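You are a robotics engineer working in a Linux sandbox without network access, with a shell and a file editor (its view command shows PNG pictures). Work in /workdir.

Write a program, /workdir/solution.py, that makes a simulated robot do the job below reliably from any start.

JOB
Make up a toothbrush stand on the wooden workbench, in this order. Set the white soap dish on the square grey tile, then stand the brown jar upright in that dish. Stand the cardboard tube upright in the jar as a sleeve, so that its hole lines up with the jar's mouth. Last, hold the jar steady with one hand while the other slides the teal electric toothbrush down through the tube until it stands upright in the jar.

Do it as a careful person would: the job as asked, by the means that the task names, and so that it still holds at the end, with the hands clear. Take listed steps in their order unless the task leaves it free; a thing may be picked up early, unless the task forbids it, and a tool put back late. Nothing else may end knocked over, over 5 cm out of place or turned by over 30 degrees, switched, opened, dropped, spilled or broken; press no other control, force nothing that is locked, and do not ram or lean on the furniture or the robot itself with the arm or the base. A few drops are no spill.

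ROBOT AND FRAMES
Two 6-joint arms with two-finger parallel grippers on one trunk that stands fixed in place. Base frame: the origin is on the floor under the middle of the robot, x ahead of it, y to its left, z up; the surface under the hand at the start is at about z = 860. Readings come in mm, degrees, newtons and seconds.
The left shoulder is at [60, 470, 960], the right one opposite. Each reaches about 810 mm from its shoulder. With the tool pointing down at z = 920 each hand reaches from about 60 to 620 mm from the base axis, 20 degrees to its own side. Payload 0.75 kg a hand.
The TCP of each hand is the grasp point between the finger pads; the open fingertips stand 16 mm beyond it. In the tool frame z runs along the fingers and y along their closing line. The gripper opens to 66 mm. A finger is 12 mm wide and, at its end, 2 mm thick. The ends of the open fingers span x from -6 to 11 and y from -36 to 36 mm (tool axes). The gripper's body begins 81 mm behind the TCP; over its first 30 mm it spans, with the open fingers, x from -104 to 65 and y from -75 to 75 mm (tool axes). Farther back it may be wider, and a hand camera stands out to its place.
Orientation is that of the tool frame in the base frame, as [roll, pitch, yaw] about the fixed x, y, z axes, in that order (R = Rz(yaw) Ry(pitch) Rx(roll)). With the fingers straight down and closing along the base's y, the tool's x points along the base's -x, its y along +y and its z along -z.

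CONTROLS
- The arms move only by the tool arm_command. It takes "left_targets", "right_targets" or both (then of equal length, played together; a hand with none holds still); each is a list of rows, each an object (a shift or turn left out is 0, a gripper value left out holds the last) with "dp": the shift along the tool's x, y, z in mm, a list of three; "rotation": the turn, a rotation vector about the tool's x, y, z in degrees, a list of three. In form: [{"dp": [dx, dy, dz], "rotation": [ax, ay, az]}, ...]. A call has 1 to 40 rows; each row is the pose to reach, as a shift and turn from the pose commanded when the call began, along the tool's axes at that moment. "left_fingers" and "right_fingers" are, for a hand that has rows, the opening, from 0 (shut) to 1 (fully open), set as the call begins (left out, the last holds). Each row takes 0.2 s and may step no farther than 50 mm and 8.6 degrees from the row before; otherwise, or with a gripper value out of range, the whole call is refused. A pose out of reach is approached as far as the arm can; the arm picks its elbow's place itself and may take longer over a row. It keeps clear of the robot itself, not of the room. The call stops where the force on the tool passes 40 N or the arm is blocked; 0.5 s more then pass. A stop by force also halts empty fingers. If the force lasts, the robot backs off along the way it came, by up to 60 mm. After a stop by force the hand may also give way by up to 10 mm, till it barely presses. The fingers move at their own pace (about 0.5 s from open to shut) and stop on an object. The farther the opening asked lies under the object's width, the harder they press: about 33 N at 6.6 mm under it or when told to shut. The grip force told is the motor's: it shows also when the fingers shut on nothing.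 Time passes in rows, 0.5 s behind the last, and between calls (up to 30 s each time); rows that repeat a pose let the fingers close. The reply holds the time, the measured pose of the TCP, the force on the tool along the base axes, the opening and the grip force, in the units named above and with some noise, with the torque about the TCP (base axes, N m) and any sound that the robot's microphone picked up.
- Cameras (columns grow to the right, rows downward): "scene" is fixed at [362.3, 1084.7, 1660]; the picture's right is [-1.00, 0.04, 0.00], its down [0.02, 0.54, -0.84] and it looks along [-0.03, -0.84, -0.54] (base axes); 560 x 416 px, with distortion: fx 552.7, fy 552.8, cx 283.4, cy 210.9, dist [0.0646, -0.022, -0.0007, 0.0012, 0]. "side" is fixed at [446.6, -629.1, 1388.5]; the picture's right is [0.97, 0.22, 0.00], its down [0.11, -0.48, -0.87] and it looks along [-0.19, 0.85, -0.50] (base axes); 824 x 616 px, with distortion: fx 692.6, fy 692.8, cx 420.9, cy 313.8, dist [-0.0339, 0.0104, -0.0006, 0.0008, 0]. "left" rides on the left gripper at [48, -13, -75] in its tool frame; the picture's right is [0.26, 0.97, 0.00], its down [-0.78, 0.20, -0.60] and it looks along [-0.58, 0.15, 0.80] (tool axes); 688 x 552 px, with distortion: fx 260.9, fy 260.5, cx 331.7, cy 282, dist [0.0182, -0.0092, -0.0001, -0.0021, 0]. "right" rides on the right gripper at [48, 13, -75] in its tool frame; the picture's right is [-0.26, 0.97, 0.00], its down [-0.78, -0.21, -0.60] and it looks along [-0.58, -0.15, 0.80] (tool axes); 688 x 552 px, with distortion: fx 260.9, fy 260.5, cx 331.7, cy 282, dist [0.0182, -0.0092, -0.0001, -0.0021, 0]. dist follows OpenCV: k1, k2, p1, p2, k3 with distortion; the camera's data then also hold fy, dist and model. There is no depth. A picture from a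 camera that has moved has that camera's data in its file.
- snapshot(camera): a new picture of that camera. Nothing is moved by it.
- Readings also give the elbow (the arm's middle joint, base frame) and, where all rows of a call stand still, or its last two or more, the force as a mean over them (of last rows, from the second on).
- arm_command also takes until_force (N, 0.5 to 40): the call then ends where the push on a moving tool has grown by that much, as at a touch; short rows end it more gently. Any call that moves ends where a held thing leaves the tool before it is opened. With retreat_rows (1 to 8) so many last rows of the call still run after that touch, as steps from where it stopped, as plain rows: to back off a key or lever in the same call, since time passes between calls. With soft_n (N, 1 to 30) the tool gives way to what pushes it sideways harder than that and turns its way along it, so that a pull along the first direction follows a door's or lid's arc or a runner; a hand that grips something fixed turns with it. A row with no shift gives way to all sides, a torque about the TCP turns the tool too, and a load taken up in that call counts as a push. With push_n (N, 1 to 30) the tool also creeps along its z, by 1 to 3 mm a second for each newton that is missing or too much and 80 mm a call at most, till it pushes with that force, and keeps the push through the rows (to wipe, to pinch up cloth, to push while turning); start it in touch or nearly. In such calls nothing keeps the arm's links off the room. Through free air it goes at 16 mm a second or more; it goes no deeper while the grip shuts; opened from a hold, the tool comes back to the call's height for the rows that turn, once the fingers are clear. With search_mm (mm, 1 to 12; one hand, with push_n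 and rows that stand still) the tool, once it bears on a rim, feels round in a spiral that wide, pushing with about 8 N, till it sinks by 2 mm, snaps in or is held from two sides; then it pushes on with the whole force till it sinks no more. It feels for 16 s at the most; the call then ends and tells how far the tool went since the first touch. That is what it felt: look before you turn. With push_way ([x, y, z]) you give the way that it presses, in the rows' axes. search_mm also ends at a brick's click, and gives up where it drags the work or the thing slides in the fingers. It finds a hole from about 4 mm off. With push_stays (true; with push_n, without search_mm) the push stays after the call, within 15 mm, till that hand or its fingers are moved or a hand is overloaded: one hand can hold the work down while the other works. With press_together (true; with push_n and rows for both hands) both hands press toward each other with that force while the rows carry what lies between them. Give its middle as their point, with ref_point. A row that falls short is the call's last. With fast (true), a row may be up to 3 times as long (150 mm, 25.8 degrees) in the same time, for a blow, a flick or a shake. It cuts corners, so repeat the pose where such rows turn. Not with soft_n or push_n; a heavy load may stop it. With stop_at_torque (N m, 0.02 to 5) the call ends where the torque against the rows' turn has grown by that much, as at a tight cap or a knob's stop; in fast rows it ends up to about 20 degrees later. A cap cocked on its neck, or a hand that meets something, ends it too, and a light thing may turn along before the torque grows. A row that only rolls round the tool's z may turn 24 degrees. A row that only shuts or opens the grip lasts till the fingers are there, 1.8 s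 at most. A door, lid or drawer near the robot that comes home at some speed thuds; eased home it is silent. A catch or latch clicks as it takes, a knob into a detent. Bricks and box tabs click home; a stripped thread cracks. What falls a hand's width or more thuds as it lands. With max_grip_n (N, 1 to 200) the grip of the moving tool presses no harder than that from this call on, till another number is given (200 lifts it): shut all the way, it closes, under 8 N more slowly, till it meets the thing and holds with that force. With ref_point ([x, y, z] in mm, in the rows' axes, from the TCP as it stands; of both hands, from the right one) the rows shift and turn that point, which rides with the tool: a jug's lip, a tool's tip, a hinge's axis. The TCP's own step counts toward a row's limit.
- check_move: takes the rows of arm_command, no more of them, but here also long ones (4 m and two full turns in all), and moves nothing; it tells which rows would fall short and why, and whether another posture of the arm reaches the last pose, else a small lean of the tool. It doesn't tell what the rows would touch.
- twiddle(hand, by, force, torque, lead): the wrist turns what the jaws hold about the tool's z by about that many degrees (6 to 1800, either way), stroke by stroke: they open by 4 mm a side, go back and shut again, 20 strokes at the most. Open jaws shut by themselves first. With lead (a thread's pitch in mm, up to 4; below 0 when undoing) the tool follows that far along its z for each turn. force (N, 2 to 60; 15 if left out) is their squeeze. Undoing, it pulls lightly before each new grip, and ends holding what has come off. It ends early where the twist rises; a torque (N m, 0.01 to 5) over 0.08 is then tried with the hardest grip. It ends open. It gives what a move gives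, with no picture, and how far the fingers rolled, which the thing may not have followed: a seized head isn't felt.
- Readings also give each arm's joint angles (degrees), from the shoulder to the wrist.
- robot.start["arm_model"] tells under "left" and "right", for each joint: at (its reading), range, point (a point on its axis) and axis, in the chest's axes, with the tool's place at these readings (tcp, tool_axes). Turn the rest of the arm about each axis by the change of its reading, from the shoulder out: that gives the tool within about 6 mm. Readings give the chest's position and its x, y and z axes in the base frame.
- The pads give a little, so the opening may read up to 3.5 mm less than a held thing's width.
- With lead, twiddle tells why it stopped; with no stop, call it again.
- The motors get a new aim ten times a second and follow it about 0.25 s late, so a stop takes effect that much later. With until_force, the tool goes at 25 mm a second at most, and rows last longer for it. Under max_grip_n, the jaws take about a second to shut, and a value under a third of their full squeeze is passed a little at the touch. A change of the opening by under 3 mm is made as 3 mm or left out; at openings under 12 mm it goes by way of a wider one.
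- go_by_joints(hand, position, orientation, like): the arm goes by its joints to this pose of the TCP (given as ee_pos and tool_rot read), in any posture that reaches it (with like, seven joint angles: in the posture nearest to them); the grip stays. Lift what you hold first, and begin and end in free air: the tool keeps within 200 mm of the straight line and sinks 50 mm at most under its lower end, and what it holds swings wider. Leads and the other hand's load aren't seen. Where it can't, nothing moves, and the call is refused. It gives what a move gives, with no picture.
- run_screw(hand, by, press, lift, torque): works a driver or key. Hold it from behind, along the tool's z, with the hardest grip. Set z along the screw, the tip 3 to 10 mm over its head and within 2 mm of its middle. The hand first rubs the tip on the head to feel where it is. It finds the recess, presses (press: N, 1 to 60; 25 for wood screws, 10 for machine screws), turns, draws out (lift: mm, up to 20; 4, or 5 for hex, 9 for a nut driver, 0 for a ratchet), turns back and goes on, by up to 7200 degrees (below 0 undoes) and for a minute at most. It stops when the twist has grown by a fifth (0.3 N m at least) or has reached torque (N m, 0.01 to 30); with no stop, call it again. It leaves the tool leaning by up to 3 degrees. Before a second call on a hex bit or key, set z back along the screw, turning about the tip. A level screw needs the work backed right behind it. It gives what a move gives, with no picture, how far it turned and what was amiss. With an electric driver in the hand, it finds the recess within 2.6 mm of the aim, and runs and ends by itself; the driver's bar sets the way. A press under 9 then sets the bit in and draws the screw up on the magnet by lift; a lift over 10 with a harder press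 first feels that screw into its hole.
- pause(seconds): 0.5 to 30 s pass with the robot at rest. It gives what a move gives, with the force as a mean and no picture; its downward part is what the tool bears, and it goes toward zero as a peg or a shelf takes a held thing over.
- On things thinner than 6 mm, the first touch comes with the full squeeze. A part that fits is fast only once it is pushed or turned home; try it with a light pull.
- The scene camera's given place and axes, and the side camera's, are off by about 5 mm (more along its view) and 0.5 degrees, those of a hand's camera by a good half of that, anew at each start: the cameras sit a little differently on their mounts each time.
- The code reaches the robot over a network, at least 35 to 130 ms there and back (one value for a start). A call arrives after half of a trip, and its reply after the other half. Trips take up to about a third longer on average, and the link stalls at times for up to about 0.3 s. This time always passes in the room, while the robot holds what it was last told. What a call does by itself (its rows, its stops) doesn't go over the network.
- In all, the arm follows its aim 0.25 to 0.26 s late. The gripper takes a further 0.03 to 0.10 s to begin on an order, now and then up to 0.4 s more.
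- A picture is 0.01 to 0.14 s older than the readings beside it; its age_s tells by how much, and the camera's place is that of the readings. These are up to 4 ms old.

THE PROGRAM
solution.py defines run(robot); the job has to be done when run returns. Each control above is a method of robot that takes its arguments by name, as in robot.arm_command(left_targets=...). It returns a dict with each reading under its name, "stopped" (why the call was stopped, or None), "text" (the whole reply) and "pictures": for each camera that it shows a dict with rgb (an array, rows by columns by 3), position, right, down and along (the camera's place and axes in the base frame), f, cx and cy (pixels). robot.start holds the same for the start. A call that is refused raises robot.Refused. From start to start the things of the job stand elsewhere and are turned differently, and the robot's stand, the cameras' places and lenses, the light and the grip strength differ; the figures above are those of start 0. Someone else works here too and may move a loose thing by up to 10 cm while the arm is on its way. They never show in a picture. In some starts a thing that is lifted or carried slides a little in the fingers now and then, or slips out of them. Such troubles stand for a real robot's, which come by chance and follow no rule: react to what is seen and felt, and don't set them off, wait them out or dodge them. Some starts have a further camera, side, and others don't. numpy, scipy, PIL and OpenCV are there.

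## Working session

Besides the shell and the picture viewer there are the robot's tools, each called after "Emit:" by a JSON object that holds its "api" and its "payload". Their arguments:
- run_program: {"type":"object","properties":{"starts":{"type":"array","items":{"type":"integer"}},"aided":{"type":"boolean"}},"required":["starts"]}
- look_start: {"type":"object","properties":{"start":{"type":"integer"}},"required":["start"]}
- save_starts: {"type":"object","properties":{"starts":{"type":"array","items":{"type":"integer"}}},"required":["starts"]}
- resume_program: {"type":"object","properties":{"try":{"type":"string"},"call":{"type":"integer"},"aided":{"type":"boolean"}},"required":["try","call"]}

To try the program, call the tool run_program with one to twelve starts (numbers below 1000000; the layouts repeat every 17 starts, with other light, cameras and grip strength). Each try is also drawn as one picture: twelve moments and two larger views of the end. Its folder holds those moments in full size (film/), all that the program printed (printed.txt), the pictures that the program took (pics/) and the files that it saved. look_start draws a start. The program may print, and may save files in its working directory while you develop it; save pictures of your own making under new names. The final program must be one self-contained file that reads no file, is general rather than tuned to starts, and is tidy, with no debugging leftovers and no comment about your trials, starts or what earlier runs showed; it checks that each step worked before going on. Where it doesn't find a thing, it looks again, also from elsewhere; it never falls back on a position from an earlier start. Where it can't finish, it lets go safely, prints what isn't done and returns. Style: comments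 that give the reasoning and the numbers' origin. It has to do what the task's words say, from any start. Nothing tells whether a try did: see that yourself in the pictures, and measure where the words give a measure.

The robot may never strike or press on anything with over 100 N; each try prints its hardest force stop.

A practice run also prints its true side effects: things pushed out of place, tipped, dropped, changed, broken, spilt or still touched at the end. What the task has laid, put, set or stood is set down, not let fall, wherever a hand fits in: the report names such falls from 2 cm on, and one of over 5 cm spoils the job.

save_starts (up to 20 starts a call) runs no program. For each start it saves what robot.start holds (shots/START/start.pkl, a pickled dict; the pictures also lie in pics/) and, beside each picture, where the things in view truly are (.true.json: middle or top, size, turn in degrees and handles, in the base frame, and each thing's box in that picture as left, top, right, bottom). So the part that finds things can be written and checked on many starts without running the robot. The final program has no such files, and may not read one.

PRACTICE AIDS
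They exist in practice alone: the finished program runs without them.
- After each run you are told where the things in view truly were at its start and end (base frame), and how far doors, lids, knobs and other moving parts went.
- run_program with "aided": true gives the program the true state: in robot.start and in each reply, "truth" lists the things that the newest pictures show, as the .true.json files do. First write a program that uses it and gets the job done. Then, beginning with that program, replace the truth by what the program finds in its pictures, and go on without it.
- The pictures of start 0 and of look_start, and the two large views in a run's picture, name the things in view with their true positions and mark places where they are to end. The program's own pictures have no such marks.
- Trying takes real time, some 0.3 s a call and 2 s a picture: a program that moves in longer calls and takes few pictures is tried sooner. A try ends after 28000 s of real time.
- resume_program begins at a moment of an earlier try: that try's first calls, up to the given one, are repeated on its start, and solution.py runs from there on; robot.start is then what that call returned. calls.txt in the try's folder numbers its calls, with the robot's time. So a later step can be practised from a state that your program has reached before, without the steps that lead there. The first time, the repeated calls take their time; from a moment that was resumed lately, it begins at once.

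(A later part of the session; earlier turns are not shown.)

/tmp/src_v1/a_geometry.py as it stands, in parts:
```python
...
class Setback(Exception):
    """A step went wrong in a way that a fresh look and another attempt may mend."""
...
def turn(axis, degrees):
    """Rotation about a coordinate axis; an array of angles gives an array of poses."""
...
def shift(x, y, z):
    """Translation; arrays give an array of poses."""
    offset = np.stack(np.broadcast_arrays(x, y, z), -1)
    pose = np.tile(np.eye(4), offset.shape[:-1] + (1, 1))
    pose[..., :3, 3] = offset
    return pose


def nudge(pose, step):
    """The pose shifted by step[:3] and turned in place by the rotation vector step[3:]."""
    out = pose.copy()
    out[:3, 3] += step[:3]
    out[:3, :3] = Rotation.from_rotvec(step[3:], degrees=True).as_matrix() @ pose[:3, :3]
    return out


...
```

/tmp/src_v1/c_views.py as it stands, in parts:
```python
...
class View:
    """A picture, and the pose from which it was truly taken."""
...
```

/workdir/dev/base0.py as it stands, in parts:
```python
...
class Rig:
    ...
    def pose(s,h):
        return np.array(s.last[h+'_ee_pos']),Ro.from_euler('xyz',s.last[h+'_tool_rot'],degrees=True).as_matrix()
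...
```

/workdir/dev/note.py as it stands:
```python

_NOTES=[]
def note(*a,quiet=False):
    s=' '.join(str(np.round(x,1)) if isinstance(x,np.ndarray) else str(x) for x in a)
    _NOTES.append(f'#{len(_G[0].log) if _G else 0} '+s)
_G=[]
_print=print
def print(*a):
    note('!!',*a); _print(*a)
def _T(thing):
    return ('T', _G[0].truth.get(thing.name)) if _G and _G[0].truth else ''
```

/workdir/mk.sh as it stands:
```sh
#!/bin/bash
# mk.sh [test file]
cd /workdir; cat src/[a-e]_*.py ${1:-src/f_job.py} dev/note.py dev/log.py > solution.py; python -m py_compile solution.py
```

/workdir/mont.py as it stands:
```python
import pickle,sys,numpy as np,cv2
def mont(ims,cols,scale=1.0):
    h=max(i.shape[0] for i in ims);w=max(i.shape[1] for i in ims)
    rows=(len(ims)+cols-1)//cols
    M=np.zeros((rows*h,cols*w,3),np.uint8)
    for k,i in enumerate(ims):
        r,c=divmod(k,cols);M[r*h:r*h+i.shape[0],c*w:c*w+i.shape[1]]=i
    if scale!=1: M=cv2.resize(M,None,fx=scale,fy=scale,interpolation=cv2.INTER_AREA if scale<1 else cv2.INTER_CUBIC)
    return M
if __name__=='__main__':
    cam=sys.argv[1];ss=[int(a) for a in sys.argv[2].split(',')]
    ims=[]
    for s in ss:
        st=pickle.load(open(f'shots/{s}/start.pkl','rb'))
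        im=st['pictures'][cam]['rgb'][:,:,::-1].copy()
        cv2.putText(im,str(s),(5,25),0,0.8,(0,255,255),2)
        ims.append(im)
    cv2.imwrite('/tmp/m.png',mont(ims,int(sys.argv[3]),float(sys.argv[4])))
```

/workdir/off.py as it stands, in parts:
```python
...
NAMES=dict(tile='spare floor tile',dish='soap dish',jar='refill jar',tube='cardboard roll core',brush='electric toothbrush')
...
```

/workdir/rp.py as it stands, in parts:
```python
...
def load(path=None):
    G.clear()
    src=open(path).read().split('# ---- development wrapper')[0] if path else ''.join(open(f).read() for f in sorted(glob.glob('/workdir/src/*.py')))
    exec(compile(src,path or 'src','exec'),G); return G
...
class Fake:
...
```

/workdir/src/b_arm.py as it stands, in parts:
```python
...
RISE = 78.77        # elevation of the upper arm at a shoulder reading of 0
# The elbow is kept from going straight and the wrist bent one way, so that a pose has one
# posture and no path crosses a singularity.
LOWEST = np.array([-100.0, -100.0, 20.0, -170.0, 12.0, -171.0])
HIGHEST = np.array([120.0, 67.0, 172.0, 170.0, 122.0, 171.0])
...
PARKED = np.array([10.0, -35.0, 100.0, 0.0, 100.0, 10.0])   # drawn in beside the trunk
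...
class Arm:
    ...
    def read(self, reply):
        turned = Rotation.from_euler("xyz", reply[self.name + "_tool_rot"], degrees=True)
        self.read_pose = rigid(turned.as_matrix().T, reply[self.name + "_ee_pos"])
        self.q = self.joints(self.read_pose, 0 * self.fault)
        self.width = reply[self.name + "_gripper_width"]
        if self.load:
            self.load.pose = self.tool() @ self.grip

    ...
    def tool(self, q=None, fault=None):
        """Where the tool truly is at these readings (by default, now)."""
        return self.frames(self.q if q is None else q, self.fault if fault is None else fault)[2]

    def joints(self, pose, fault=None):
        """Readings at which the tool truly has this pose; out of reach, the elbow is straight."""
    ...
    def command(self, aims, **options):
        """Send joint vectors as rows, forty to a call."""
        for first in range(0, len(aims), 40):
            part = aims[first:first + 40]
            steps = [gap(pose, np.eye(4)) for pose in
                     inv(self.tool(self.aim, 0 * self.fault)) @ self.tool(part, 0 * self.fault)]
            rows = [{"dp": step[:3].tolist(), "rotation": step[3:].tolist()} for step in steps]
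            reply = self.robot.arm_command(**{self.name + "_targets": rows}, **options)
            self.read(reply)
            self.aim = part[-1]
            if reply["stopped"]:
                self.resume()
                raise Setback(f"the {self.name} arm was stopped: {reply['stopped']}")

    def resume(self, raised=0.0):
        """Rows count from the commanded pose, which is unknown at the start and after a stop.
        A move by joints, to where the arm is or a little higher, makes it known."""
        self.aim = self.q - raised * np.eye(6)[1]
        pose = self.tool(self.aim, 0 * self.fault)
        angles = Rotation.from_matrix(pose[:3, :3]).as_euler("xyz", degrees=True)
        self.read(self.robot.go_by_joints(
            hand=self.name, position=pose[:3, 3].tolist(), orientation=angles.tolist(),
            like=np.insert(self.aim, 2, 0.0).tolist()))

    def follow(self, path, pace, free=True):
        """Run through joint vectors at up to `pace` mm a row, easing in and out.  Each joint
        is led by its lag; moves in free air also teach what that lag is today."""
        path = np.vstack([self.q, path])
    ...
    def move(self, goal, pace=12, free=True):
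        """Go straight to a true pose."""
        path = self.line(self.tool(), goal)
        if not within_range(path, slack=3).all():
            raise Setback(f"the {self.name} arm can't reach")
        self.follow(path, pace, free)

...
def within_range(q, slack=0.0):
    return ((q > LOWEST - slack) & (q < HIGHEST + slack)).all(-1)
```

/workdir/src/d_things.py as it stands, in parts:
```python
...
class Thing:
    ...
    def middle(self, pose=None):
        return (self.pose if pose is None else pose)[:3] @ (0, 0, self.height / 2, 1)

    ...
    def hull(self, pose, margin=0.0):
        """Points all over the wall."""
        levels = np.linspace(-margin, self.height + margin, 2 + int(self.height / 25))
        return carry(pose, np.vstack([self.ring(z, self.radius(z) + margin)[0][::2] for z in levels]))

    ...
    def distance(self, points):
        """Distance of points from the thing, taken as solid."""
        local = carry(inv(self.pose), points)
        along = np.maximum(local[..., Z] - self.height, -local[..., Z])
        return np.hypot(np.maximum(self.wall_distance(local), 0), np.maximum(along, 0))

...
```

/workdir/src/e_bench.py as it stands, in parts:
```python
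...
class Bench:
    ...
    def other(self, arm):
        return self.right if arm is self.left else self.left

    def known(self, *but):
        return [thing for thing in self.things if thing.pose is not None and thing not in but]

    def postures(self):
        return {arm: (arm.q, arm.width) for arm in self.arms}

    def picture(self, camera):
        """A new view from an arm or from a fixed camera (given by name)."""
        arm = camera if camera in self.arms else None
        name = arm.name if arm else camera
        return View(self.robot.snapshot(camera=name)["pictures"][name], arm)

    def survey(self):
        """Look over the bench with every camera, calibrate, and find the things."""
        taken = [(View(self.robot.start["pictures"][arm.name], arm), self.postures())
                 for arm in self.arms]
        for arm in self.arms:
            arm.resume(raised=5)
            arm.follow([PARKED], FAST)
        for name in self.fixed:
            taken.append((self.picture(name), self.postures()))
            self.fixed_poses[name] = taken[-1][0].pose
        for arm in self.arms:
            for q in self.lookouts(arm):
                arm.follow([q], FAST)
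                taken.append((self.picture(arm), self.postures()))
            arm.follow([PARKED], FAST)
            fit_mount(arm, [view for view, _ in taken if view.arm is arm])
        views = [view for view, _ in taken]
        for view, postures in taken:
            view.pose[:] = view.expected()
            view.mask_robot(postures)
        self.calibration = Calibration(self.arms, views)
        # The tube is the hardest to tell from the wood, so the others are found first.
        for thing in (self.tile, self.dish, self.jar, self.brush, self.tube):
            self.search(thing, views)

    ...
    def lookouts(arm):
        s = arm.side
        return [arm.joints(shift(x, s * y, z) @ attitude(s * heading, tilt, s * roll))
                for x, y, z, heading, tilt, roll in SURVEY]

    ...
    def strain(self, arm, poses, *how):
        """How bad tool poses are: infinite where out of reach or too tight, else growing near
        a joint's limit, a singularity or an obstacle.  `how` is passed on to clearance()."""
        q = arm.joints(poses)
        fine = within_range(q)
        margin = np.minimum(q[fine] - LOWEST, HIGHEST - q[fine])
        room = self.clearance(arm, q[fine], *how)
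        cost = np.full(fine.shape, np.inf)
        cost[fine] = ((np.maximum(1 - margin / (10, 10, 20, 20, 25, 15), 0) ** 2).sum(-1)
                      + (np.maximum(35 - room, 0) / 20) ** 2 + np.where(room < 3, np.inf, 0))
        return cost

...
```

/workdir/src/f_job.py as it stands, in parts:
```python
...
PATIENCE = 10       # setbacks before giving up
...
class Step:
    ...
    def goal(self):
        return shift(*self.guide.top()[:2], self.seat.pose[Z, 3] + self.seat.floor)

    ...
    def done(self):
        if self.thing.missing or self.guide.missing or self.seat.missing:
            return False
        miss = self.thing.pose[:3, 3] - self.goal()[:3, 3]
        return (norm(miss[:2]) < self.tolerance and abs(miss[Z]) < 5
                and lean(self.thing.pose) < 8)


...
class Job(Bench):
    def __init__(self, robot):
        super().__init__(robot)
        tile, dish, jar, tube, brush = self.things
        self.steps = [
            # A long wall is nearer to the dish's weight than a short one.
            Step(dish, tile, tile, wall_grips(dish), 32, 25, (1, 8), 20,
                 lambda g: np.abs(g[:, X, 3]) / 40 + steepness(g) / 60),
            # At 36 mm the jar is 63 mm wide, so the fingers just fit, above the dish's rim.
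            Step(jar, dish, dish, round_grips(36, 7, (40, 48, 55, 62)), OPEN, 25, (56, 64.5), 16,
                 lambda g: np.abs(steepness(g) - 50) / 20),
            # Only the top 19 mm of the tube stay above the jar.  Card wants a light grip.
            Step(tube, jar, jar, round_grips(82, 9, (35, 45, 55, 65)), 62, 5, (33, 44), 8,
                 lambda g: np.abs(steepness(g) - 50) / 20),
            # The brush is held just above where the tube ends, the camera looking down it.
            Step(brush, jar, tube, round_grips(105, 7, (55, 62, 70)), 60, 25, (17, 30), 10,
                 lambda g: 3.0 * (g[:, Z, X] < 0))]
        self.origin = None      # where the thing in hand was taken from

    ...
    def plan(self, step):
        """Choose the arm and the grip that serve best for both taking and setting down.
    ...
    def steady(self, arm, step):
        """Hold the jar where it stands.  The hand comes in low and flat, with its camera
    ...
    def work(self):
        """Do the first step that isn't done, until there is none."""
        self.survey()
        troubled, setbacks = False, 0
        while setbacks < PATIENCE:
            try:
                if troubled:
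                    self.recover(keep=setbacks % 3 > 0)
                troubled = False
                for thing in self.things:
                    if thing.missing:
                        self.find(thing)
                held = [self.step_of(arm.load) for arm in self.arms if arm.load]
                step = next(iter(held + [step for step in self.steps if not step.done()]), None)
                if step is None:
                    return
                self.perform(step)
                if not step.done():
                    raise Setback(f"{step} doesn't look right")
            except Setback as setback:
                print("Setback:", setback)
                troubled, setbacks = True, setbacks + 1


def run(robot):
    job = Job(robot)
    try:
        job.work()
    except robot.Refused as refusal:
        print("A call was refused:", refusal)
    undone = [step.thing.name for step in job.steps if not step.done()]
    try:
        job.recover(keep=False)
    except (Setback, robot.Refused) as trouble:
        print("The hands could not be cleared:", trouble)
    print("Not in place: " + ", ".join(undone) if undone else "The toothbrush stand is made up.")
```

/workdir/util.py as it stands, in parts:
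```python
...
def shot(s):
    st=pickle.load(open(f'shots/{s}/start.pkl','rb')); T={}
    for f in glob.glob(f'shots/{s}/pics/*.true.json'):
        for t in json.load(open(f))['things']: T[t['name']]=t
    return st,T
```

```bash
cd /workdir && python - <<'E'
def sub(f,a,b):
    s=open(f).read(); assert s.count(a)==1,(f,a,s.count(a)); open(f,'w').write(s.replace(a,b))
f='src/b_arm.py'
sub(f,'''# The elbow is kept from going straight and the wrist bent one way, so that a pose has one
# posture and no path crosses a singularity.
LOWEST = np.array([-100.0, -100.0, 20.0,''','''# The wrist is kept bent one way, so that a pose has one posture and no path crosses a
# singularity.  The elbow is kept well bent: friction reads as a force of 12.5 N over the sine
# of half its bend, which passes the 40 N that stop a move at readings under 48 degrees.
LOWEST = np.array([-100.0, -100.0, 51.0,''')
sub(f,"within_range(path, slack=3)","within_range(path, slack=2)")
sub(f,'''        self.read(self.robot.go_by_joints(
            hand=self.name, position=pose[:3, 3].tolist(), orientation=angles.tolist(),
            like=np.insert(self.aim, 2, 0.0).tolist()))
''','''        try:
            self.read(self.robot.go_by_joints(
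                hand=self.name, position=pose[:3, 3].tolist(), orientation=angles.tolist(),
                like=np.insert(self.aim, 2, 0.0).tolist()))
        except self.robot.Refused:
            self.aim = self.q.copy()    # nothing has moved, and a stop leaves the command here
''')
f='src/e_bench.py'
sub(f,"(10, 10, 20, 20, 25, 15)","(10, 10, 12, 20, 25, 15)")
sub(f,'''        taken = [(View(self.robot.start["pictures"][arm.name], arm), self.postures())
                 for arm in self.arms]
        for arm in self.arms:
            arm.resume(raised=5)''','''        taken = [(self.picture(arm), self.postures()) for arm in self.arms]
        for arm in self.arms:
            arm.resume(raised=5)''')
f='src/f_job.py'
sub(f,'''        self.survey()
        troubled, setbacks = False, 0
        while setbacks < PATIENCE:
            try:
                if troubled:''','''        troubled, setbacks = False, 0
        while setbacks < PATIENCE:
            try:
                if not self.calibration:
                    self.survey()
                if troubled:''')
sub(f,'''    undone = [step.thing.name for step in job.steps if not step.done()]
''','')
sub(f,'''    print("Not in place: " + ", ".join(undone) if undone else "The toothbrush stand is made up.")''','''    undone = [step.thing.name for step in job.steps if not step.done()]
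    print("Not in place: " + ", ".join(undone) if undone else "The toothbrush stand is made up.")''')
sub('src/b_arm.py','''raise Setback(f"the {self.name} arm was stopped: {reply['stopped']}")''','''raise Setback(f"the {self.name} arm {reply['stopped'][:90]}")''')
E
cat >> t18.py <<'E'
print([q.round() for q in j.lookouts(j.right)])
E
(python t18.py 0 > /tmp/o0 & python t18.py 1 > /tmp/o1; wait); cat /tmp/o0 /tmp/o1
```

```text
0 [432. 163.] dish 1.1 l 42 | jar 0.2 l 48 | tube 1.1 l 54 | brush 0.2 l 70 | hold 1.1 68 e0.0 | 2.5 turn -10 room 15 head [-10, 80] 0
2 [301. 162.] dish 1.0 l 21 | jar 0.4 l 48 | tube 1.0 l 54 | brush 0.1 l 70 | hold 0.2 63 e0.2 | 1.9 turn -10 room 14 head [-20, 100] 0
4 [355. 124.] dish 0.8 l 14 | jar 0.4 r 48 | tube 0.7 l 54 | brush 0.2 l 70 | hold 0.2 63 e0.2 | 1.9 turn 0 room 14 head [-19, 100] 0
6 [402. 173.] dish 0.9 l 21 | jar 4.4 l 61 | tube 1.0 l 54 | brush 0.3 l 61 | hold 1.0 68 e0.0 | 3.2 turn -10 room 15 head [-10, 80] 0
8 [417. 111.] dish 1.3 l 33 | jar 0.4 l 54 | tube 0.9 l 54 | brush 0.2 l 70 | hold 0.1 63 e0.0 | 2.2 turn 0 room 14 head [-20, 89] 0
10 [436.  53.] dish 1.3 r 21 | jar 0.2 l 48 | tube 0.8 l 45 | brush 0.3 l 70 | hold 0.2 63 e0.0 | 2.1 turn -0 room 15 head [-20, 89] 0
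12 [486.  56.] dish 1.1 r 42 | jar 0.6 r 54 | tube 0.7 l 45 | brush 0.3 l 70 | hold 0.1 63 e0.0 | 2.2 turn 0 room 14 head [-19, 89] 0
14 [418.  79.] dish 0.9 r 33 | jar 0.4 r 48 | tube 0.9 l 54 | brush 0.2 l 70 | hold 0.2 63 e0.0 | 2.2 turn -0 room 14 head [-19, 90] 0
16 [404. 104.] dish 0.8 l 33 | jar 0.4 r 48 | tube 0.8 l 54 | brush 1.1 l 70 | hold 0.1 63 e0.0 | 2.2 turn -0 room 15 head [-19, 89] 0
[array([ 29., -15.,  89.,   1., 101., -11.]), array([ 42.,  14.,  55.,  -4., 108.,  46.]), array([61., 13., 58., -4., 89., 11.]), array([ 50.,   6.,  73., -20.,  66., -98.]), array([32.,  6., 74., 22., 67., 95.])]
1 [359.  98.] dish 1.0 r 21 | jar 0.4 r 48 | tube 0.7 l 54 | brush 0.2 l 70 | hold 0.2 63 e0.2 | 1.9 turn -0 room 14 head [-20, 100] 0
3 [316. 115.] dish 0.8 r 21 | jar 0.3 r 48 | tube 1.4 l 54 | brush 0.2 l 61 | hold 0.3 63 e0.2 | 2.1 turn -10 room 15 head [-19, 99] 0
5 [402. 142.] dish 0.7 l 21 | jar 0.3 l 48 | tube 2.5 l 45 | brush 0.2 l 70 | hold 0.1 63 e0.0 | 2.2 turn -0 room 14 head [-19, 89] 0
7 [420.  42.] dish 0.8 r 21 | jar 0.3 r 48 | tube 0.7 l 54 | brush 0.2 l 70 | hold 0.4 63 e0.0 | 2.1 turn -10 room 14 head [-20, 90] 0
9 [316. 109.] dish 0.7 r 21 | jar 0.3 r 48 | tube 0.8 l 54 | brush 0.2 l 70 | hold 0.4 63 e0.0 | 2.0 turn -10 room 15 head [-20, 89] 0
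11 [421. 150.] dish 0.9 l 21 | jar 2.6 r 54 | tube 2.0 l 45 | brush 0.2 l 70 | hold 0.8 68 e0.0 | 2.5 turn -0 room 15 head [-19, 79] 0
13 [383.  27.] dish 0.5 r 14 | jar 0.3 r 48 | tube 0.8 l 45 | brush 0.2 l 70 | hold 0.4 63 e0.0 | 2.0 turn -10 room 15 head [-20, 89] 0
15 [395. 117.] dish 1.0 l 33 | jar 0.6 r 54 | tube 1.7 l 54 | brush 0.2 l 70 | hold 0.2 63 e0.0 | 2.2 turn 0 room 15 head [-20, 89] 0
[array([ 29., -15.,  89.,   1., 101., -11.]), array([ 42.,  14.,  55.,  -4., 108.,  46.]), array([61., 13., 58., -4., 89., 11.]), array([ 50.,   6.,  73., -20.,  66., -98.]), array([32.,  6., 74., 22., 67., 95.])]
```

```bash
cd /workdir && cat > t25.py <<'E'
# planner with one thing moved by up to 10 cm
from off import *
import util, off
off._T=lambda t:''; off.note=lambda *a,**k:None
rng=np.random.default_rng(int(sys.argv[1])); bad={}; n=0
for s in list(range(int(sys.argv[1]),17,2))*int(sys.argv[2]):
  st,T=util.shot(s)
  class R: start=st
  for mv in range(5):
    j=Job(R)
    for a in j.arms: a.q=PARKED.copy()
    for th in j.things:
        t=T[NAMES[th.name]]; th.pose=shift(*t['centre'][:2],860)@turn(Z,t['yaw'])
    j.tube.pose=shift(*T[NAMES['tube']]['centre'][:2],880.6)@shift(-45,0,0)@turn(Y,90)
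    th=j.things[mv]; p0=th.pose
    while 1:
        a=rng.uniform(0,6.3); r=rng.uniform(50,100); th.pose=nudge(p0,np.r_[r*np.cos(a),r*np.sin(a),0,0,0,rng.uniform(-30,30)]); h=th.hull(th.pose)
        if h[:,0].min()>215 and h[:,0].max()<545 and min(o.distance(h).min() for o in j.known(th))>8: break
    n+=1; where=th.middle()[:2].round().tolist()
    for step in j.steps:
        try:
            arm,g,q=j.plan(step)
            if step.thing is j.brush:
                arm.load,arm.grip,arm.width=j.brush,inv(g),23; arm.q=q[1]; j.brush.pose=arm.tool()@arm.grip
                o=j.other(arm); j.grasp=lambda a,th,g,*x:setattr(a,'q',a.joints(th.pose@g)); j.steady(o,step)
            step.thing.pose=arm.tool(q[2])@inv(g)
        except Setback as e: print(s,th.name,where,j.tile.pose[:2,3].round(),e); step.thing.pose=step.goal()
print(n)
E
(python t25.py 0 2 > /tmp/o0 & python t25.py 1 2 > /tmp/o1; wait); cat /tmp/o0 /tmp/o1
```

```text
6 jar [488.0, -219.0] [402. 173.] no grip on the jar is within reach
6 tile [458.0, 201.0] [458. 201.] the jar can't be reached to steady it
90
15 tube [429.0, 273.0] [395. 117.] no grip on the tube is within reach
11 tile [398.0, 245.0] [398. 245.] no grip on the tube is within reach
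11 tile [398.0, 245.0] [398. 245.] the jar can't be reached to steady it
15 tube [437.0, 291.0] [395. 117.] no grip on the tube is within reach
80
```

```bash
cd /workdir && sed -i 's/round_grips(36, 7, (40, 48, 55, 62))/round_grips(36, 7, (40, 48, 55, 62, 68))/; s/round_grips(82, 9, (35, 45, 55, 65))/round_grips(82, 9, range(35, 90, 10))/' src/f_job.py && (python t25.py 0 2 > /tmp/o0 & python t25.py 1 2 > /tmp/o1; wait); cat /tmp/o0 /tmp/o1; ./mk.sh
```

```text
6 jar [488.0, -219.0] [402. 173.] no grip on the jar is within reach
6 tile [458.0, 201.0] [458. 201.] the jar can't be reached to steady it
90
11 tile [398.0, 245.0] [398. 245.] no grip on the tube is within reach
11 tile [398.0, 245.0] [398. 245.] the jar can't be reached to steady it
80
```

Emit:
{"api": "run_program", "payload": {"starts": [36,40,41,42,43,44,45,46,47,48], "aided": true}}

```text
start 36: the simulator could not run this start; take another

start 40: the program ran to its end; ended at 605 s after 252 calls; force stops 0; side effects: none; picture: runs/011_start40/film.png
truly, at the start (base frame, mm): soap dish middle [423.0, -30.0, 871.0], turned 180.0 degrees; spare floor tile middle [402.0, 173.0, 864.0], turned 88.0 degrees; refill jar middle [458.0, -147.0, 897.0], turned 65.0 degrees; cardboard roll core middle [375.0, 320.0, 880.0], turned 90.0 degrees; electric toothbrush middle [394.0, 415.0, 971.0], turned -47.0 degrees; soap blank middle [537.0, -25.0, 869.0], turned -126.0 degrees; soap blank middle [562.0, -135.0, 869.0], turned -103.0 degrees; soap blank middle [547.0, -220.0, 869.0], turned -62.0 degrees; soap end middle [571.0, 200.0, 865.0], turned -114.0 degrees; soap end middle [580.0, 140.0, 865.0], turned -64.0 degrees; soap end middle [582.0, 80.0, 865.0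], turned -69.0 degrees; travel soap case lid middle [525.0, -330.0, 891.0], turned to -0.0 degrees (shut 0.0, open 100.0); travel soap case middle [527.0, -330.0, 874.0], turned -90.0 degrees
truly, at the end (base frame, mm): soap dish middle [403.0, 171.0, 879.0], turned -170.0 degrees; spare floor tile middle [402.0, 173.0, 864.0], turned 88.0 degrees; refill jar middle [404.0, 171.0, 909.0], turned 129.0 degrees; cardboard roll core middle [406.0, 171.0, 921.0], turned -85.0 degrees; electric toothbrush middle [407.0, 170.0, 987.0], turned -90.0 degrees; jaw of peg one middle [294.0, -485.0, 865.0], turned to -0.0 degrees (shut 0.0, open 16.0); spring clothes peg middle [301.0, -491.0, 865.0], turned -103.0 degrees; jaw of peg four middle [334.0, -486.0, 865.0], turned to -0.0 degrees (shut 0.0, open 16.0); spring clothes peg middle [341.0, -491.0, 865.0], turned -99.0 degrees; jaw of peg two middle [294.0, -586.0, 865.0], turned to -0.0 degrees (shut 0.0, open 16.0); spring clothes peg middle [301.0, -591.0, 865.0], turned -98.0 degrees; jaw of peg five middle [334.0, -586.0, 865.0], turned to -0.0 degrees (shut 0.0, open 16.0); spring clothes peg middle [341.0, -591.0, 865.0], turned -98.0 degrees; jaw of peg three middle [293.0, -686.0, 865.0], turned to -0.0 degrees (shut 0.0, open 16.0); spring clothes peg middle [301.0, -691.0, 865.0], turned -90.0 degrees; travel soap case lid middle [525.0, -330.0, 891.0], turned to -0.0 degrees (shut 0.0, open 100.0)
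truly, parts that move: travel soap case lid turns from 0 (shut) to 100 (open) degrees: -0 at the start, -0 to -0 on the way, -0 at the end; jaw of peg one turns from 0 (shut) to 16 (open) degrees: -0 at the start, -0 to -0 on the way, -0 at the end; jaw of peg four turns from 0 (shut) to 16 (open) degrees: -0 at the start, -0 to -0 on the way, -0 at the end; jaw of peg two turns from 0 (shut) to 16 (open) degrees: -0 at the start, -0 to -0 on the way, -0 at the end; jaw of peg five turns from 0 (shut) to 16 (open) degrees: -0 at the start, -0 to -0 on the way, -0 at the end; jaw of peg three turns from 0 (shut) to 16 (open) degrees: -0 at the start, -0 to -0 on the way, -0 at the end; soap press lever turns from 0 (shut) to 62 (open) degrees: -0 at the start, -0 to -0 on the way, -0 at the end; soap press die slides from 0 (shut) to 28 (open) mm: 0 at the start, 0 to 0 on the way, 0 at the end
The toothbrush stand is made up.

start 41: the simulator could not run this start; take another

start 42: the program ran to its end; ended at 587 s after 236 calls; force stops 0; side effects: none; picture: runs/011_start42/film.png
truly, at the start (base frame, mm): soap dish middle [352.0, -106.0, 871.0], turned 94.0 degrees; spare floor tile middle [417.0, 111.0, 864.0], turned -99.0 degrees; refill jar middle [451.0, -32.0, 897.0], turned 167.0 degrees; cardboard roll core middle [375.0, 270.0, 880.0], turned 90.0 degrees; electric toothbrush middle [442.0, 411.0, 971.0], turned -176.0 degrees; soap blank middle [537.0, -75.0, 869.0], turned -126.0 degrees; soap blank middle [562.0, -185.0, 869.0], turned -103.0 degrees; soap end middle [571.0, 150.0, 865.0], turned -114.0 degrees; soap end middle [582.0, 30.0, 865.0], turned -69.0 degrees; soap end middle [580.0, 90.0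, 865.0], turned -64.0 degrees; soap blank middle [547.0, -270.0, 869.0], turned -62.0 degrees; scaled tap aerator middle [580.0, 300.0, 867.0], turned -90.0 degrees
truly, at the end (base frame, mm): soap dish middle [416.0, 111.0, 879.0], turned 141.0 degrees; spare floor tile middle [417.0, 111.0, 864.0], turned -99.0 degrees; refill jar middle [417.0, 110.0, 909.0], turned -179.0 degrees; cardboard roll core middle [416.0, 110.0, 921.0], turned -95.0 degrees; electric toothbrush middle [417.0, 110.0, 987.0], turned 127.0 degrees; jaw of peg one middle [294.0, -535.0, 865.0], turned to -0.0 degrees (shut 0.0, open 16.0); spring clothes peg middle [301.0, -541.0, 865.0], turned -103.0 degrees; jaw of peg four middle [334.0, -536.0, 865.0], turned to -0.0 degrees (shut 0.0, open 16.0); spring clothes peg middle [341.0, -541.0, 865.0], turned -99.0 degrees; jaw of peg two middle [294.0, -636.0, 865.0], turned to -0.0 degrees (shut 0.0, open 16.0); spring clothes peg middle [301.0, -641.0, 865.0], turned -98.0 degrees; jaw of peg five middle [334.0, -636.0, 865.0], turned to -0.0 degrees (shut 0.0, open 16.0); spring clothes peg middle [341.0, -641.0, 865.0], turned -98.0 degrees; travel soap case lid middle [525.0, -380.0, 891.0], turned to -0.0 degrees (shut 0.0, open 100.0); travel soap case middle [527.0, -380.0, 874.0], turned -90.0 degrees; scaled shower rose middle [557.0, 480.0, 871.0], turned -90.0 degrees
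truly, parts that move: jaw of peg one turns from 0 (shut) to 16 (open) degrees: -0 at the start, -0 to -0 on the way, -0 at the end; jaw of peg four turns from 0 (shut) to 16 (open) degrees: -0 at the start, -0 to -0 on the way, -0 at the end; jaw of peg two turns from 0 (shut) to 16 (open) degrees: -0 at the start, -0 to -0 on the way, -0 at the end; jaw of peg five turns from 0 (shut) to 16 (open) degrees: -0 at the start, -0 to -0 on the way, -0 at the end; travel soap case lid turns from 0 (shut) to 100 (open) degrees: -0 at the start, -0 to -0 on the way, -0 at the end; soap press lever turns from 0 (shut) to 62 (open) degrees: -0 at the start, -0 to -0 on the way, -0 at the end; soap press die slides from 0 (shut) to 28 (open) mm: 0 at the start, 0 to 0 on the way, 0 at the end; soap press tray slides from 0 (shut) to 85 (open) mm: 0 at the start, 0 to 0 on the way, 0 at the end
The toothbrush stand is made up.

start 43: the program did not end by itself; ended at 475 s after 181 calls; force stops 0; side effects: none; picture: runs/011_start43/film.png
truly, at the start (base frame, mm): soap dish middle [344.0, -160.0, 871.0], turned 78.0 degrees; spare floor tile middle [316.0, 109.0, 864.0], turned 50.0 degrees; refill jar middle [482.0, -159.0, 897.0], turned 91.0 degrees; cardboard roll core middle [375.0, 270.0, 880.0], turned 90.0 degrees; electric toothbrush middle [452.0, 288.0, 971.0], turned 106.0 degrees; soap blank middle [537.0, -75.0, 869.0], turned -126.0 degrees; soap blank middle [562.0, -185.0, 869.0], turned -103.0 degrees; soap blank middle [547.0, -270.0, 869.0], turned -62.0 degrees; travel soap case lid middle [525.0, -380.0, 891.0], turned to -0.0 degrees (shut 0.0, open 100.0); soap end middle [571.0, 150.0, 865.0], turned -114.0 degrees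; soap end middle [580.0, 90.0, 865.0], turned -64.0 degrees; travel soap case middle [527.0, -380.0, 874.0], turned -90.0 degrees; soap end middle [582.0, 30.0, 865.0], turned -69.0 degrees; bobbin middle [592.0, -370.0, 866.0], turned -90.0 degrees; scaled tap aerator middle [580.0, 300.0, 867.0], turned -90.0 degrees
truly, at the end (base frame, mm): soap dish middle [315.0, 109.0, 879.0], turned 121.0 degrees; spare floor tile middle [316.0, 109.0, 864.0], turned 50.0 degrees; refill jar middle [315.0, 110.0, 909.0], turned 131.0 degrees; cardboard roll core middle [315.0, 110.0, 921.0], turned -105.0 degrees; electric toothbrush middle [452.0, 288.0, 971.0], turned 106.0 degrees; scaled tap aerator middle [580.0, 300.0, 867.0], turned -90.0 degrees; tap aerator middle [589.0, 340.0, 867.0], turned -90.0 degrees; soap end middle [571.0, 150.0, 865.0], turned -114.0 degrees; tap aerator middle [579.0, 380.0, 867.0], turned -90.0 degrees; soap end middle [580.0, 90.0, 865.0], turned -64.0 degrees; scaled shower rose middle [557.0, 480.0, 871.0], turned -90.0 degrees; soap blank middle [537.0, -75.0, 869.0], turned -126.0 degrees; soap end middle [582.0, 30.0, 865.0], turned -69.0 degrees; ultrasonic bath timer middle [707.0, 340.0, 932.0], turned to 0.0 degrees (shut 0.0, open 240.0); soap blank middle [562.0, -185.0, 869.0], turned -103.0 degrees; soap blank middle [547.0, -270.0, 869.0], turned -62.0 degrees
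truly, parts that move: travel soap case lid turns from 0 (shut) to 100 (open) degrees: -0 at the start, -0 to -0 on the way, -0 at the end; jaw of peg one turns from 0 (shut) to 16 (open) degrees: -0 at the start, -0 to -0 on the way, -0 at the end; jaw of peg four turns from 0 (shut) to 16 (open) degrees: -0 at the start, -0 to -0 on the way, -0 at the end; jaw of peg two turns from 0 (shut) to 16 (open) degrees: -0 at the start, -0 to -0 on the way, -0 at the end; jaw of peg five turns from 0 (shut) to 16 (open) degrees: -0 at the start, -0 to -0 on the way, -0 at the end; soap press lever turns from 0 (shut) to 62 (open) degrees: -0 at the start, -0 to -0 on the way, -0 at the end; soap press die slides from 0 (shut) to 28 (open) mm: 0 at the start, 0 to 0 on the way, 0 at the end; soap press tray slides from 0 (shut) to 85 (open) mm: 0 at the start, 0 to 0 on the way, 0 at the end

start 44: the simulator could not run this start; take another

start 45: the simulator could not run this start; take another

start 46: the program ran to its end; ended at 957 s after 424 calls; force stops 0; side effects: core on the floor; toothbrush on the floor; refill jar broken; picture: runs/011_start46/film.png
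truly, at the start (base frame, mm): soap dish middle [357.0, -177.0, 871.0], turned -22.0 degrees; spare floor tile middle [486.0, 56.0, 864.0], turned 81.0 degrees; refill jar middle [499.0, -230.0, 897.0], turned -38.0 degrees; cardboard roll core middle [425.0, 220.0, 880.0], turned 90.0 degrees; electric toothbrush middle [466.0, 359.0, 971.0], turned 108.0 degrees; soap blank middle [587.0, -125.0, 869.0], turned -126.0 degrees; soap blank middle [612.0, -235.0, 869.0], turned -103.0 degrees; soap blank middle [597.0, -320.0, 869.0], turned -62.0 degrees; soap end middle [621.0, 100.0, 865.0], turned -114.0 degrees; soap end middle [630.0, 40.0, 865.0], turned -64.0 degrees; travel soap case lid middle [575.0, -430.0, 891.0], turned to -0.0 degrees (shut 0.0, open 100.0); soap end middle [632.0, -20.0, 865.0], turned -69.0 degrees; travel soap case middle [577.0, -430.0, 874.0], turned -90.0 degrees
truly, at the end (base frame, mm): soap dish middle [485.0, 6.0, 879.0], turned 1.0 degrees; spare floor tile middle [486.0, 56.0, 864.0], turned 81.0 degrees; refill jar middle [-11135.0, 12499.0, -59986.0], turned -44.0 degrees; cardboard roll core middle [203.0, -384.0, 24.0], turned 112.0 degrees; electric toothbrush middle [376.0, -434.0, 11.0], turned 175.0 degrees; jaw of peg one middle [344.0, -585.0, 865.0], turned to -0.0 degrees (shut 0.0, open 16.0); spring clothes peg middle [351.0, -591.0, 865.0], turned -103.0 degrees; jaw of peg four middle [384.0, -586.0, 865.0], turned to -0.0 degrees (shut 0.0, open 16.0); spring clothes peg middle [391.0, -591.0, 865.0], turned -99.0 degrees; jaw of peg two middle [344.0, -686.0, 865.0], turned to -0.0 degrees (shut 0.0, open 16.0); spring clothes peg middle [351.0, -691.0, 865.0], turned -98.0 degrees; jaw of peg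 five middle [384.0, -686.0, 865.0], turned to -0.0 degrees (shut 0.0, open 16.0); spring clothes peg middle [391.0, -691.0, 865.0], turned -98.0 degrees; candle cup middle [347.0, 730.0, 886.0], turned -90.0 degrees; travel soap case lid middle [575.0, -430.0, 891.0], turned to -0.0 degrees (shut 0.0, open 100.0); travel soap case middle [577.0, -430.0, 874.0], turned -90.0 degrees
truly, parts that move: travel soap case lid turns from 0 (shut) to 100 (open) degrees: -0 at the start, -0 to -0 on the way, -0 at the end; jaw of peg one turns from 0 (shut) to 16 (open) degrees: -0 at the start, -0 to -0 on the way, -0 at the end; jaw of peg four turns from 0 (shut) to 16 (open) degrees: -0 at the start, -0 to -0 on the way, -0 at the end; jaw of peg two turns from 0 (shut) to 16 (open) degrees: -0 at the start, -0 to -0 on the way, -0 at the end; jaw of peg five turns from 0 (shut) to 16 (open) degrees: -0 at the start, -0 to -0 on the way, -0 at the end; ultrasonic bath timer turns from 0 (shut) to 240 (open) degrees: 0 at the start, 0 to 0 on the way, 0 at the end; soap press lever turns from 0 (shut) to 62 (open) degrees: -0 at the start, -0 to -0 on the way, -0 at the end; soap press die slides from 0 (shut) to 28 (open) mm: 0 at the start, 0 to 0 on the way, 0 at the end
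Setback: the brush in the tube doesn't look right
Setback: the jar is nowhere to be seen
Setback: the jar is nowhere to be seen
Setback: the jar is nowhere to be seen
Setback: the jar is nowhere to be seen
Setback: the jar is nowhere to be seen
Setback: the jar is nowhere to be seen
Setback: the jar is nowhere to be seen
Setback: the jar is nowhere to be seen
Setback: the jar is nowhere to be seen
Not in place: dish, jar, tube, brush

start 47: the simulator could not run this start; take another

start 48: the simulator could not run this start; take another
```

```bash
cd /workdir; free -m | head -2; ls runs | tail -8; ls -la runs/011_start43 runs/011_start46 | head -30; tail -5 runs/011_start43/printed.txt; grep -v "search\|watch" runs/011_start46/notes.txt | sed -n '/at brush/,$p' | sed "s/('T', /T/" | cut -c1-140 | head -40
```

```text
               total        used        free      shared  buff/cache   available
Mem:            3984         266        3813          13          58        3718
011_start41
011_start42
011_start43
011_start44
011_start45
011_start46
011_start47
011_start48
runs/011_start43:
total 1696
drwxr-xr-x  4 agent agent    4096 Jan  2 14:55 .
drwxr-xr-x 33 agent agent    4096 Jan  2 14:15 ..
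-rw-r--r--  1 agent agent    3938 Jan  1  1970 calls.txt
drwxr-xr-x  2 agent agent    4096 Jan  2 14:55 film
-rw-r--r--  1 agent agent 1637627 Jan  1  1970 film.png
drwxr-xr-x  2 agent agent    4096 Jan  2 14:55 pics
-rw-r--r--  1 agent agent       0 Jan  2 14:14 printed.txt
-rw-r--r--  1 agent agent   75658 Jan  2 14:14 solution.py

runs/011_start46:
total 233936
drwxr-xr-x  4 agent agent      4096 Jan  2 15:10 .
drwxr-xr-x 33 agent agent      4096 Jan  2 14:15 ..
-rw-r--r--  1 agent agent      9404 Jan  1  1970 calls.txt
drwxr-xr-x  2 agent agent      4096 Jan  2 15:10 film
-rw-r--r--  1 agent agent   1523187 Jan  1  1970 film.png
-rw-r--r--  1 agent agent 237884078 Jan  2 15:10 log.pkl
-rw-r--r--  1 agent agent      7980 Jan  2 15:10 notes.txt
drwxr-xr-x  2 agent agent     20480 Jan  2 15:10 pics
-rw-r--r--  1 agent agent       438 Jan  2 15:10 printed.txt
-rw-r--r--  1 agent agent     75658 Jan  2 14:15 solution.py
#182 at brush [-0.6  0.2  0.3] [459.3 360.8 970.8] T[466, 359, 971, 0])
#188 load brush 22.8 0.89 [ 0.8 -0.9  0.7 -0.7 -0.5 -0. ] [459.1 361.7 988. ] T[466, 360, 989, 1])
#198 load brush 22.8 0.73 [ 0.9  0.3 -0.7  0.3  0.1 -0. ] [ 479.2   59.8 1086.4] T[484, 58, 1088, 0])
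#198 review tube 0.74 0.76 185 [ 0.  -0.6]
#198 miss [0.7 1.2] 0.4 [478.3  59.4 921.1] T[483, 57, 921, 180])
#198 steady 0.4 68 [  40.    49.    65.1   78.2   45.9 -105.5] 0.0
#203 review jar 0.68 0.77 179 [-0.7 -0.1]
#209 review dish 0.37 0.32 62 [-0.5  3. ]
#209 review jar 0.56 0.58 28 [-0.   0.3]
#210 at jar [0.1 0.2 0.8] [478.6  58.5 909.7] T[484, 57, 909, 0])
#216 load brush 22.8 0.76 [-0.1 -1.7  0.1 -0.6 -0.1 -0. ] [ 478.5   58.9 1087.1] T[484, 58, 1088, 0])
#216 review tube 0.71 0.71 90 [0.  0.5]
#216 miss [ 0.7 -1.7] 0.4 [478.3  59.9 921.1] T[484, 58, 921, 180])
#222 down brush 76.0 [-0.  -1.3  0.9] 22.8
#226 load brush 22.8 0.63 [-0.1  1.8  0.4  0.7  0.1  0. ] [ 478.3   59.  1064.5] T[484, 57, 1066, 0])
#227 down brush 45.0 [ 0.1 -1.3  1.1] 22.8
#228 down brush 6.0 [-0.2 -1.1 -0.7] 22.8
#229 down brush -1.0 [ 0.2 -2.1  1.5] 22.8
#239 stands jar 0.21 [ 4.4 -2.1 -0.2 -0.8 -3.7 -0. ] [480.6  56.9 909.4] T[484, -5, 931, 8])
#239 stands tube 0.29 [ 3.8  2.1 -0.4  4.2  0.7  0. ] [482.6  58.7 920.6] T[483, -7, 942, 172])
#239 stands brush 0.06 [ 0.5 -0.7  0.1  1.3  0.6  0. ] [479.9  56.7 987.3] T[484, -19, 1007, 8])
#245 review dish 0.13 0.18 255 [2.3 1.5]
#245 !! Setback: the brush in the tube doesn't look right
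#265 !! Setback: the jar is nowhere to be seen
#285 !! Setback: the jar is nowhere to be seen
#305 !! Setback: the jar is nowhere to be seen
#325 !! Setback: the jar is nowhere to be seen
#345 !! Setback: the jar is nowhere to be seen
#365 !! Setback: the jar is nowhere to be seen
#385 !! Setback: the jar is nowhere to be seen
#405 !! Setback: the jar is nowhere to be seen
#425 !! Setback: the jar is nowhere to be seen
#425 !! Not in place: dish, jar, tube, brush
```

```bash
cd /workdir && ls -la runs/011_start41 runs/011_start36 2>&1 | head -16; python - <<'E'
import pickle
L=pickle.load(open('/workdir/runs/011_start46/log.pkl','rb'))
for i in list(range(208,211))+list(range(228,236)):
    n,k,r=L[i]
    if n!='snapshot': print(i,n,{kk:(len(v) if 'targets' in kk else v) for kk,v in k.items()},r['right_ee_pos'],r['right_contact_force'],r['right_gripper_width'],r['right_gripper_force'],bool(r['stopped']))
import glob
for s in (22,35,37):
    L=pickle.load(open(f'/workdir/runs/010_start{s}/log.pkl','rb'))
    print(s,[(k.get('right_fingers'),k.get('max_grip_n'),r['right_gripper_width'],r['right_gripper_force']) for n,k,r in L if 'right_fingers' in k])
E
```

```text
runs/011_start36:
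total 96
drwxr-xr-x  4 agent agent  4096 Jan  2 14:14 .
drwxr-xr-x 33 agent agent  4096 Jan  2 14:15 ..
drwxr-xr-x  2 agent agent  4096 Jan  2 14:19 .link
drwxr-xr-x  2 agent agent  4096 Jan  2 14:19 pics
-rw-r--r--  1 agent agent    33 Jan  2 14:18 printed.txt
-rw-r--r--  1 agent agent 75658 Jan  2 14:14 solution.py

runs/011_start41:
total 92
drwxr-xr-x  4 agent agent  4096 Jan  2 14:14 .
drwxr-xr-x 33 agent agent  4096 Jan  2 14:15 ..
drwxr-xr-x  2 agent agent  4096 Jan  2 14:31 .link
drwxr-xr-x  2 agent agent  4096 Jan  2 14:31 pics
-rw-r--r--  1 agent agent     0 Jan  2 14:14 printed.txt
209 arm_command {'right_targets': 12} [470.5, 58.3, 906.7] [-17.4, -15.0, 2.9] 66.0 0.1 False
210 arm_command {'right_targets': 5, 'max_grip_n': 12, 'right_fingers': 0.0} [471.5, 59.1, 907.1] [-11.2, -9.5, 3.4] 63.6 9.1 False
228 arm_command {'left_targets': 7} [471.4, 59.2, 907.1] [-11.0, -8.8, 3.8] 63.6 10.0 False
229 arm_command {'left_targets': 4} [471.4, 59.2, 907.0] [-10.5, -9.0, 2.7] 63.6 9.6 False
230 arm_command {'left_targets': 5, 'max_grip_n': 200, 'left_fingers': 0.9090909090909091} [471.4, 59.2, 907.0] [-11.4, -8.8, 3.3] 63.6 10.0 False
231 arm_command {'left_targets': 15} [471.4, 59.2, 907.0] [-11.2, -8.7, 4.0] 63.6 9.4 False
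232 arm_command {'right_targets': 4} [471.4, 59.2, 907.0] [-10.2, -9.7, 4.6] 63.6 9.9 False
233 arm_command {'right_targets': 5, 'max_grip_n': 200, 'right_fingers': 1.0} [471.4, 59.2, 907.0] [-10.6, -8.7, 3.9] 63.6 9.7 False
234 arm_command {'right_targets': 15} [471.1, -4.0, 928.4] [18.3, 14.2, -8.9] 63.6 9.7 False
22 [(0.0, 12, 62.9, 11.8), (1.0, 200, 65.9, 0.1)]
35 [(0.48484848484848486, 200, 31.9, 0.0), (0.0, 25, 3.1, 33.1), (0.48484848484848486, 200, 32.1, 0.0), (1.0, 200, 66.0, 0.0), (0.0, 25, 59.8, 23.0), (1.0, 200, 66.0, 0.0), (0.0, 12, 61.6, 9.7), (1.0, 200, 65.7, 0.1)]
37 [(0.48484848484848486, 200, 31.9, 0.0), (0.0, 25, 3.0, 29.2), (0.48484848484848486, 200, 32.1, 0.0), (1.0, 200, 65.9, 0.0), (0.0, 25, 60.2, 22.2), (1.0, 200, 65.9, 0.1), (0.0, 12, 63.3, 10.5), (1.0, 200, 65.9, 0.0)]
```

View /workdir/runs/011_start46/film.png

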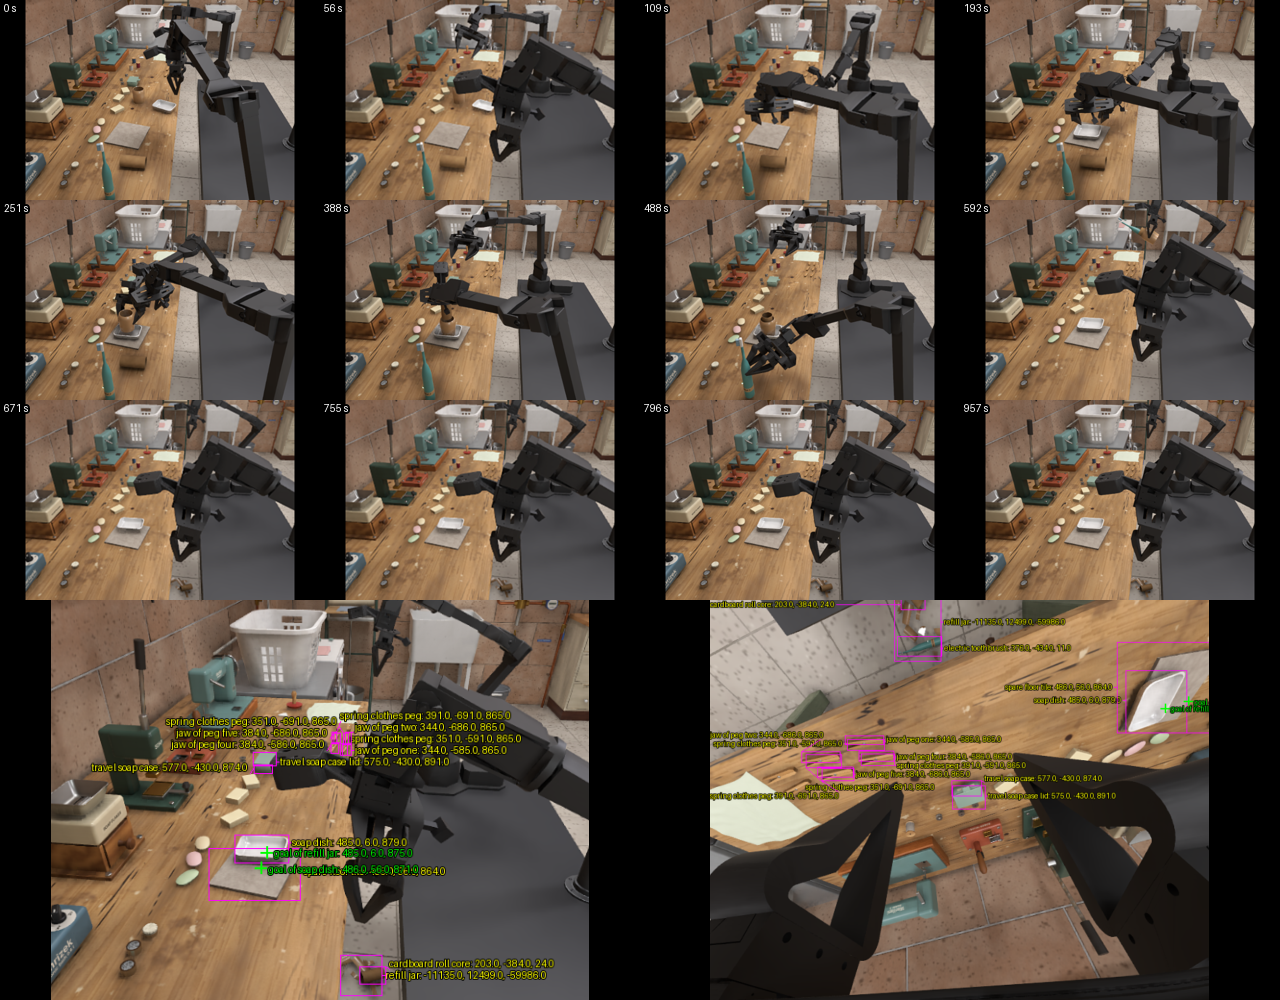

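```bash
cd /workdir && for s in 36 41 44 45 47 48; do echo $s: $(cat runs/011_start$s/printed.txt) $(ls runs/011_start$s/pics | grep -c png); done; cat > /tmp/mem.py <<'E'
import sys; sys.path.insert(0,'/workdir')
from rp import *
import resource,rp
t=time.process_time()
g=load('runs/011_start42/solution.py'); L=pickle.load(open('runs/011_start42/log.pkl','rb')); R=Fake(L,10**6)
print('log MB',resource.getrusage(0).ru_maxrss/1e3)
g['_T']=lambda t:''; g['note']=lambda *a,**k:None
j=g['Job'](R); j.work(); print('peak MB',resource.getrusage(0).ru_maxrss/1e3,'cpu',time.process_time()-t,len(j.calibration.views))
E
python /tmp/mem.py
cat > solution.py <<'E'
def run(robot):
    def f(n=5,**k):
        r=robot.arm_command(right_targets=[{}]*n,**k); print(k,r['right_gripper_width'],r['right_gripper_force'],r['text'][-160:] if 'left out' in r['text'] or 'under 3' in r['text'] else '')
    f(right_fingers=1.0,max_grip_n=200)
    f(right_fingers=1.0)
    f(right_fingers=0.0,max_grip_n=20)
    f(right_fingers=1.0)
    f(right_fingers=0.0,max_grip_n=12)
    f(right_fingers=0.0,max_grip_n=200)
    f(right_fingers=1.0)
    f(right_fingers=0.0,max_grip_n=25)
    f(right_fingers=1.0,max_grip_n=200)
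E
```

```text
36: Setback: the dish has been moved 27
41: 43
44: 32
45: Setback: the jar is not where it was 47
47: 22
48: 56
log MB 217.82
peak MB 1338.844 cpu 56.543385091 67
```

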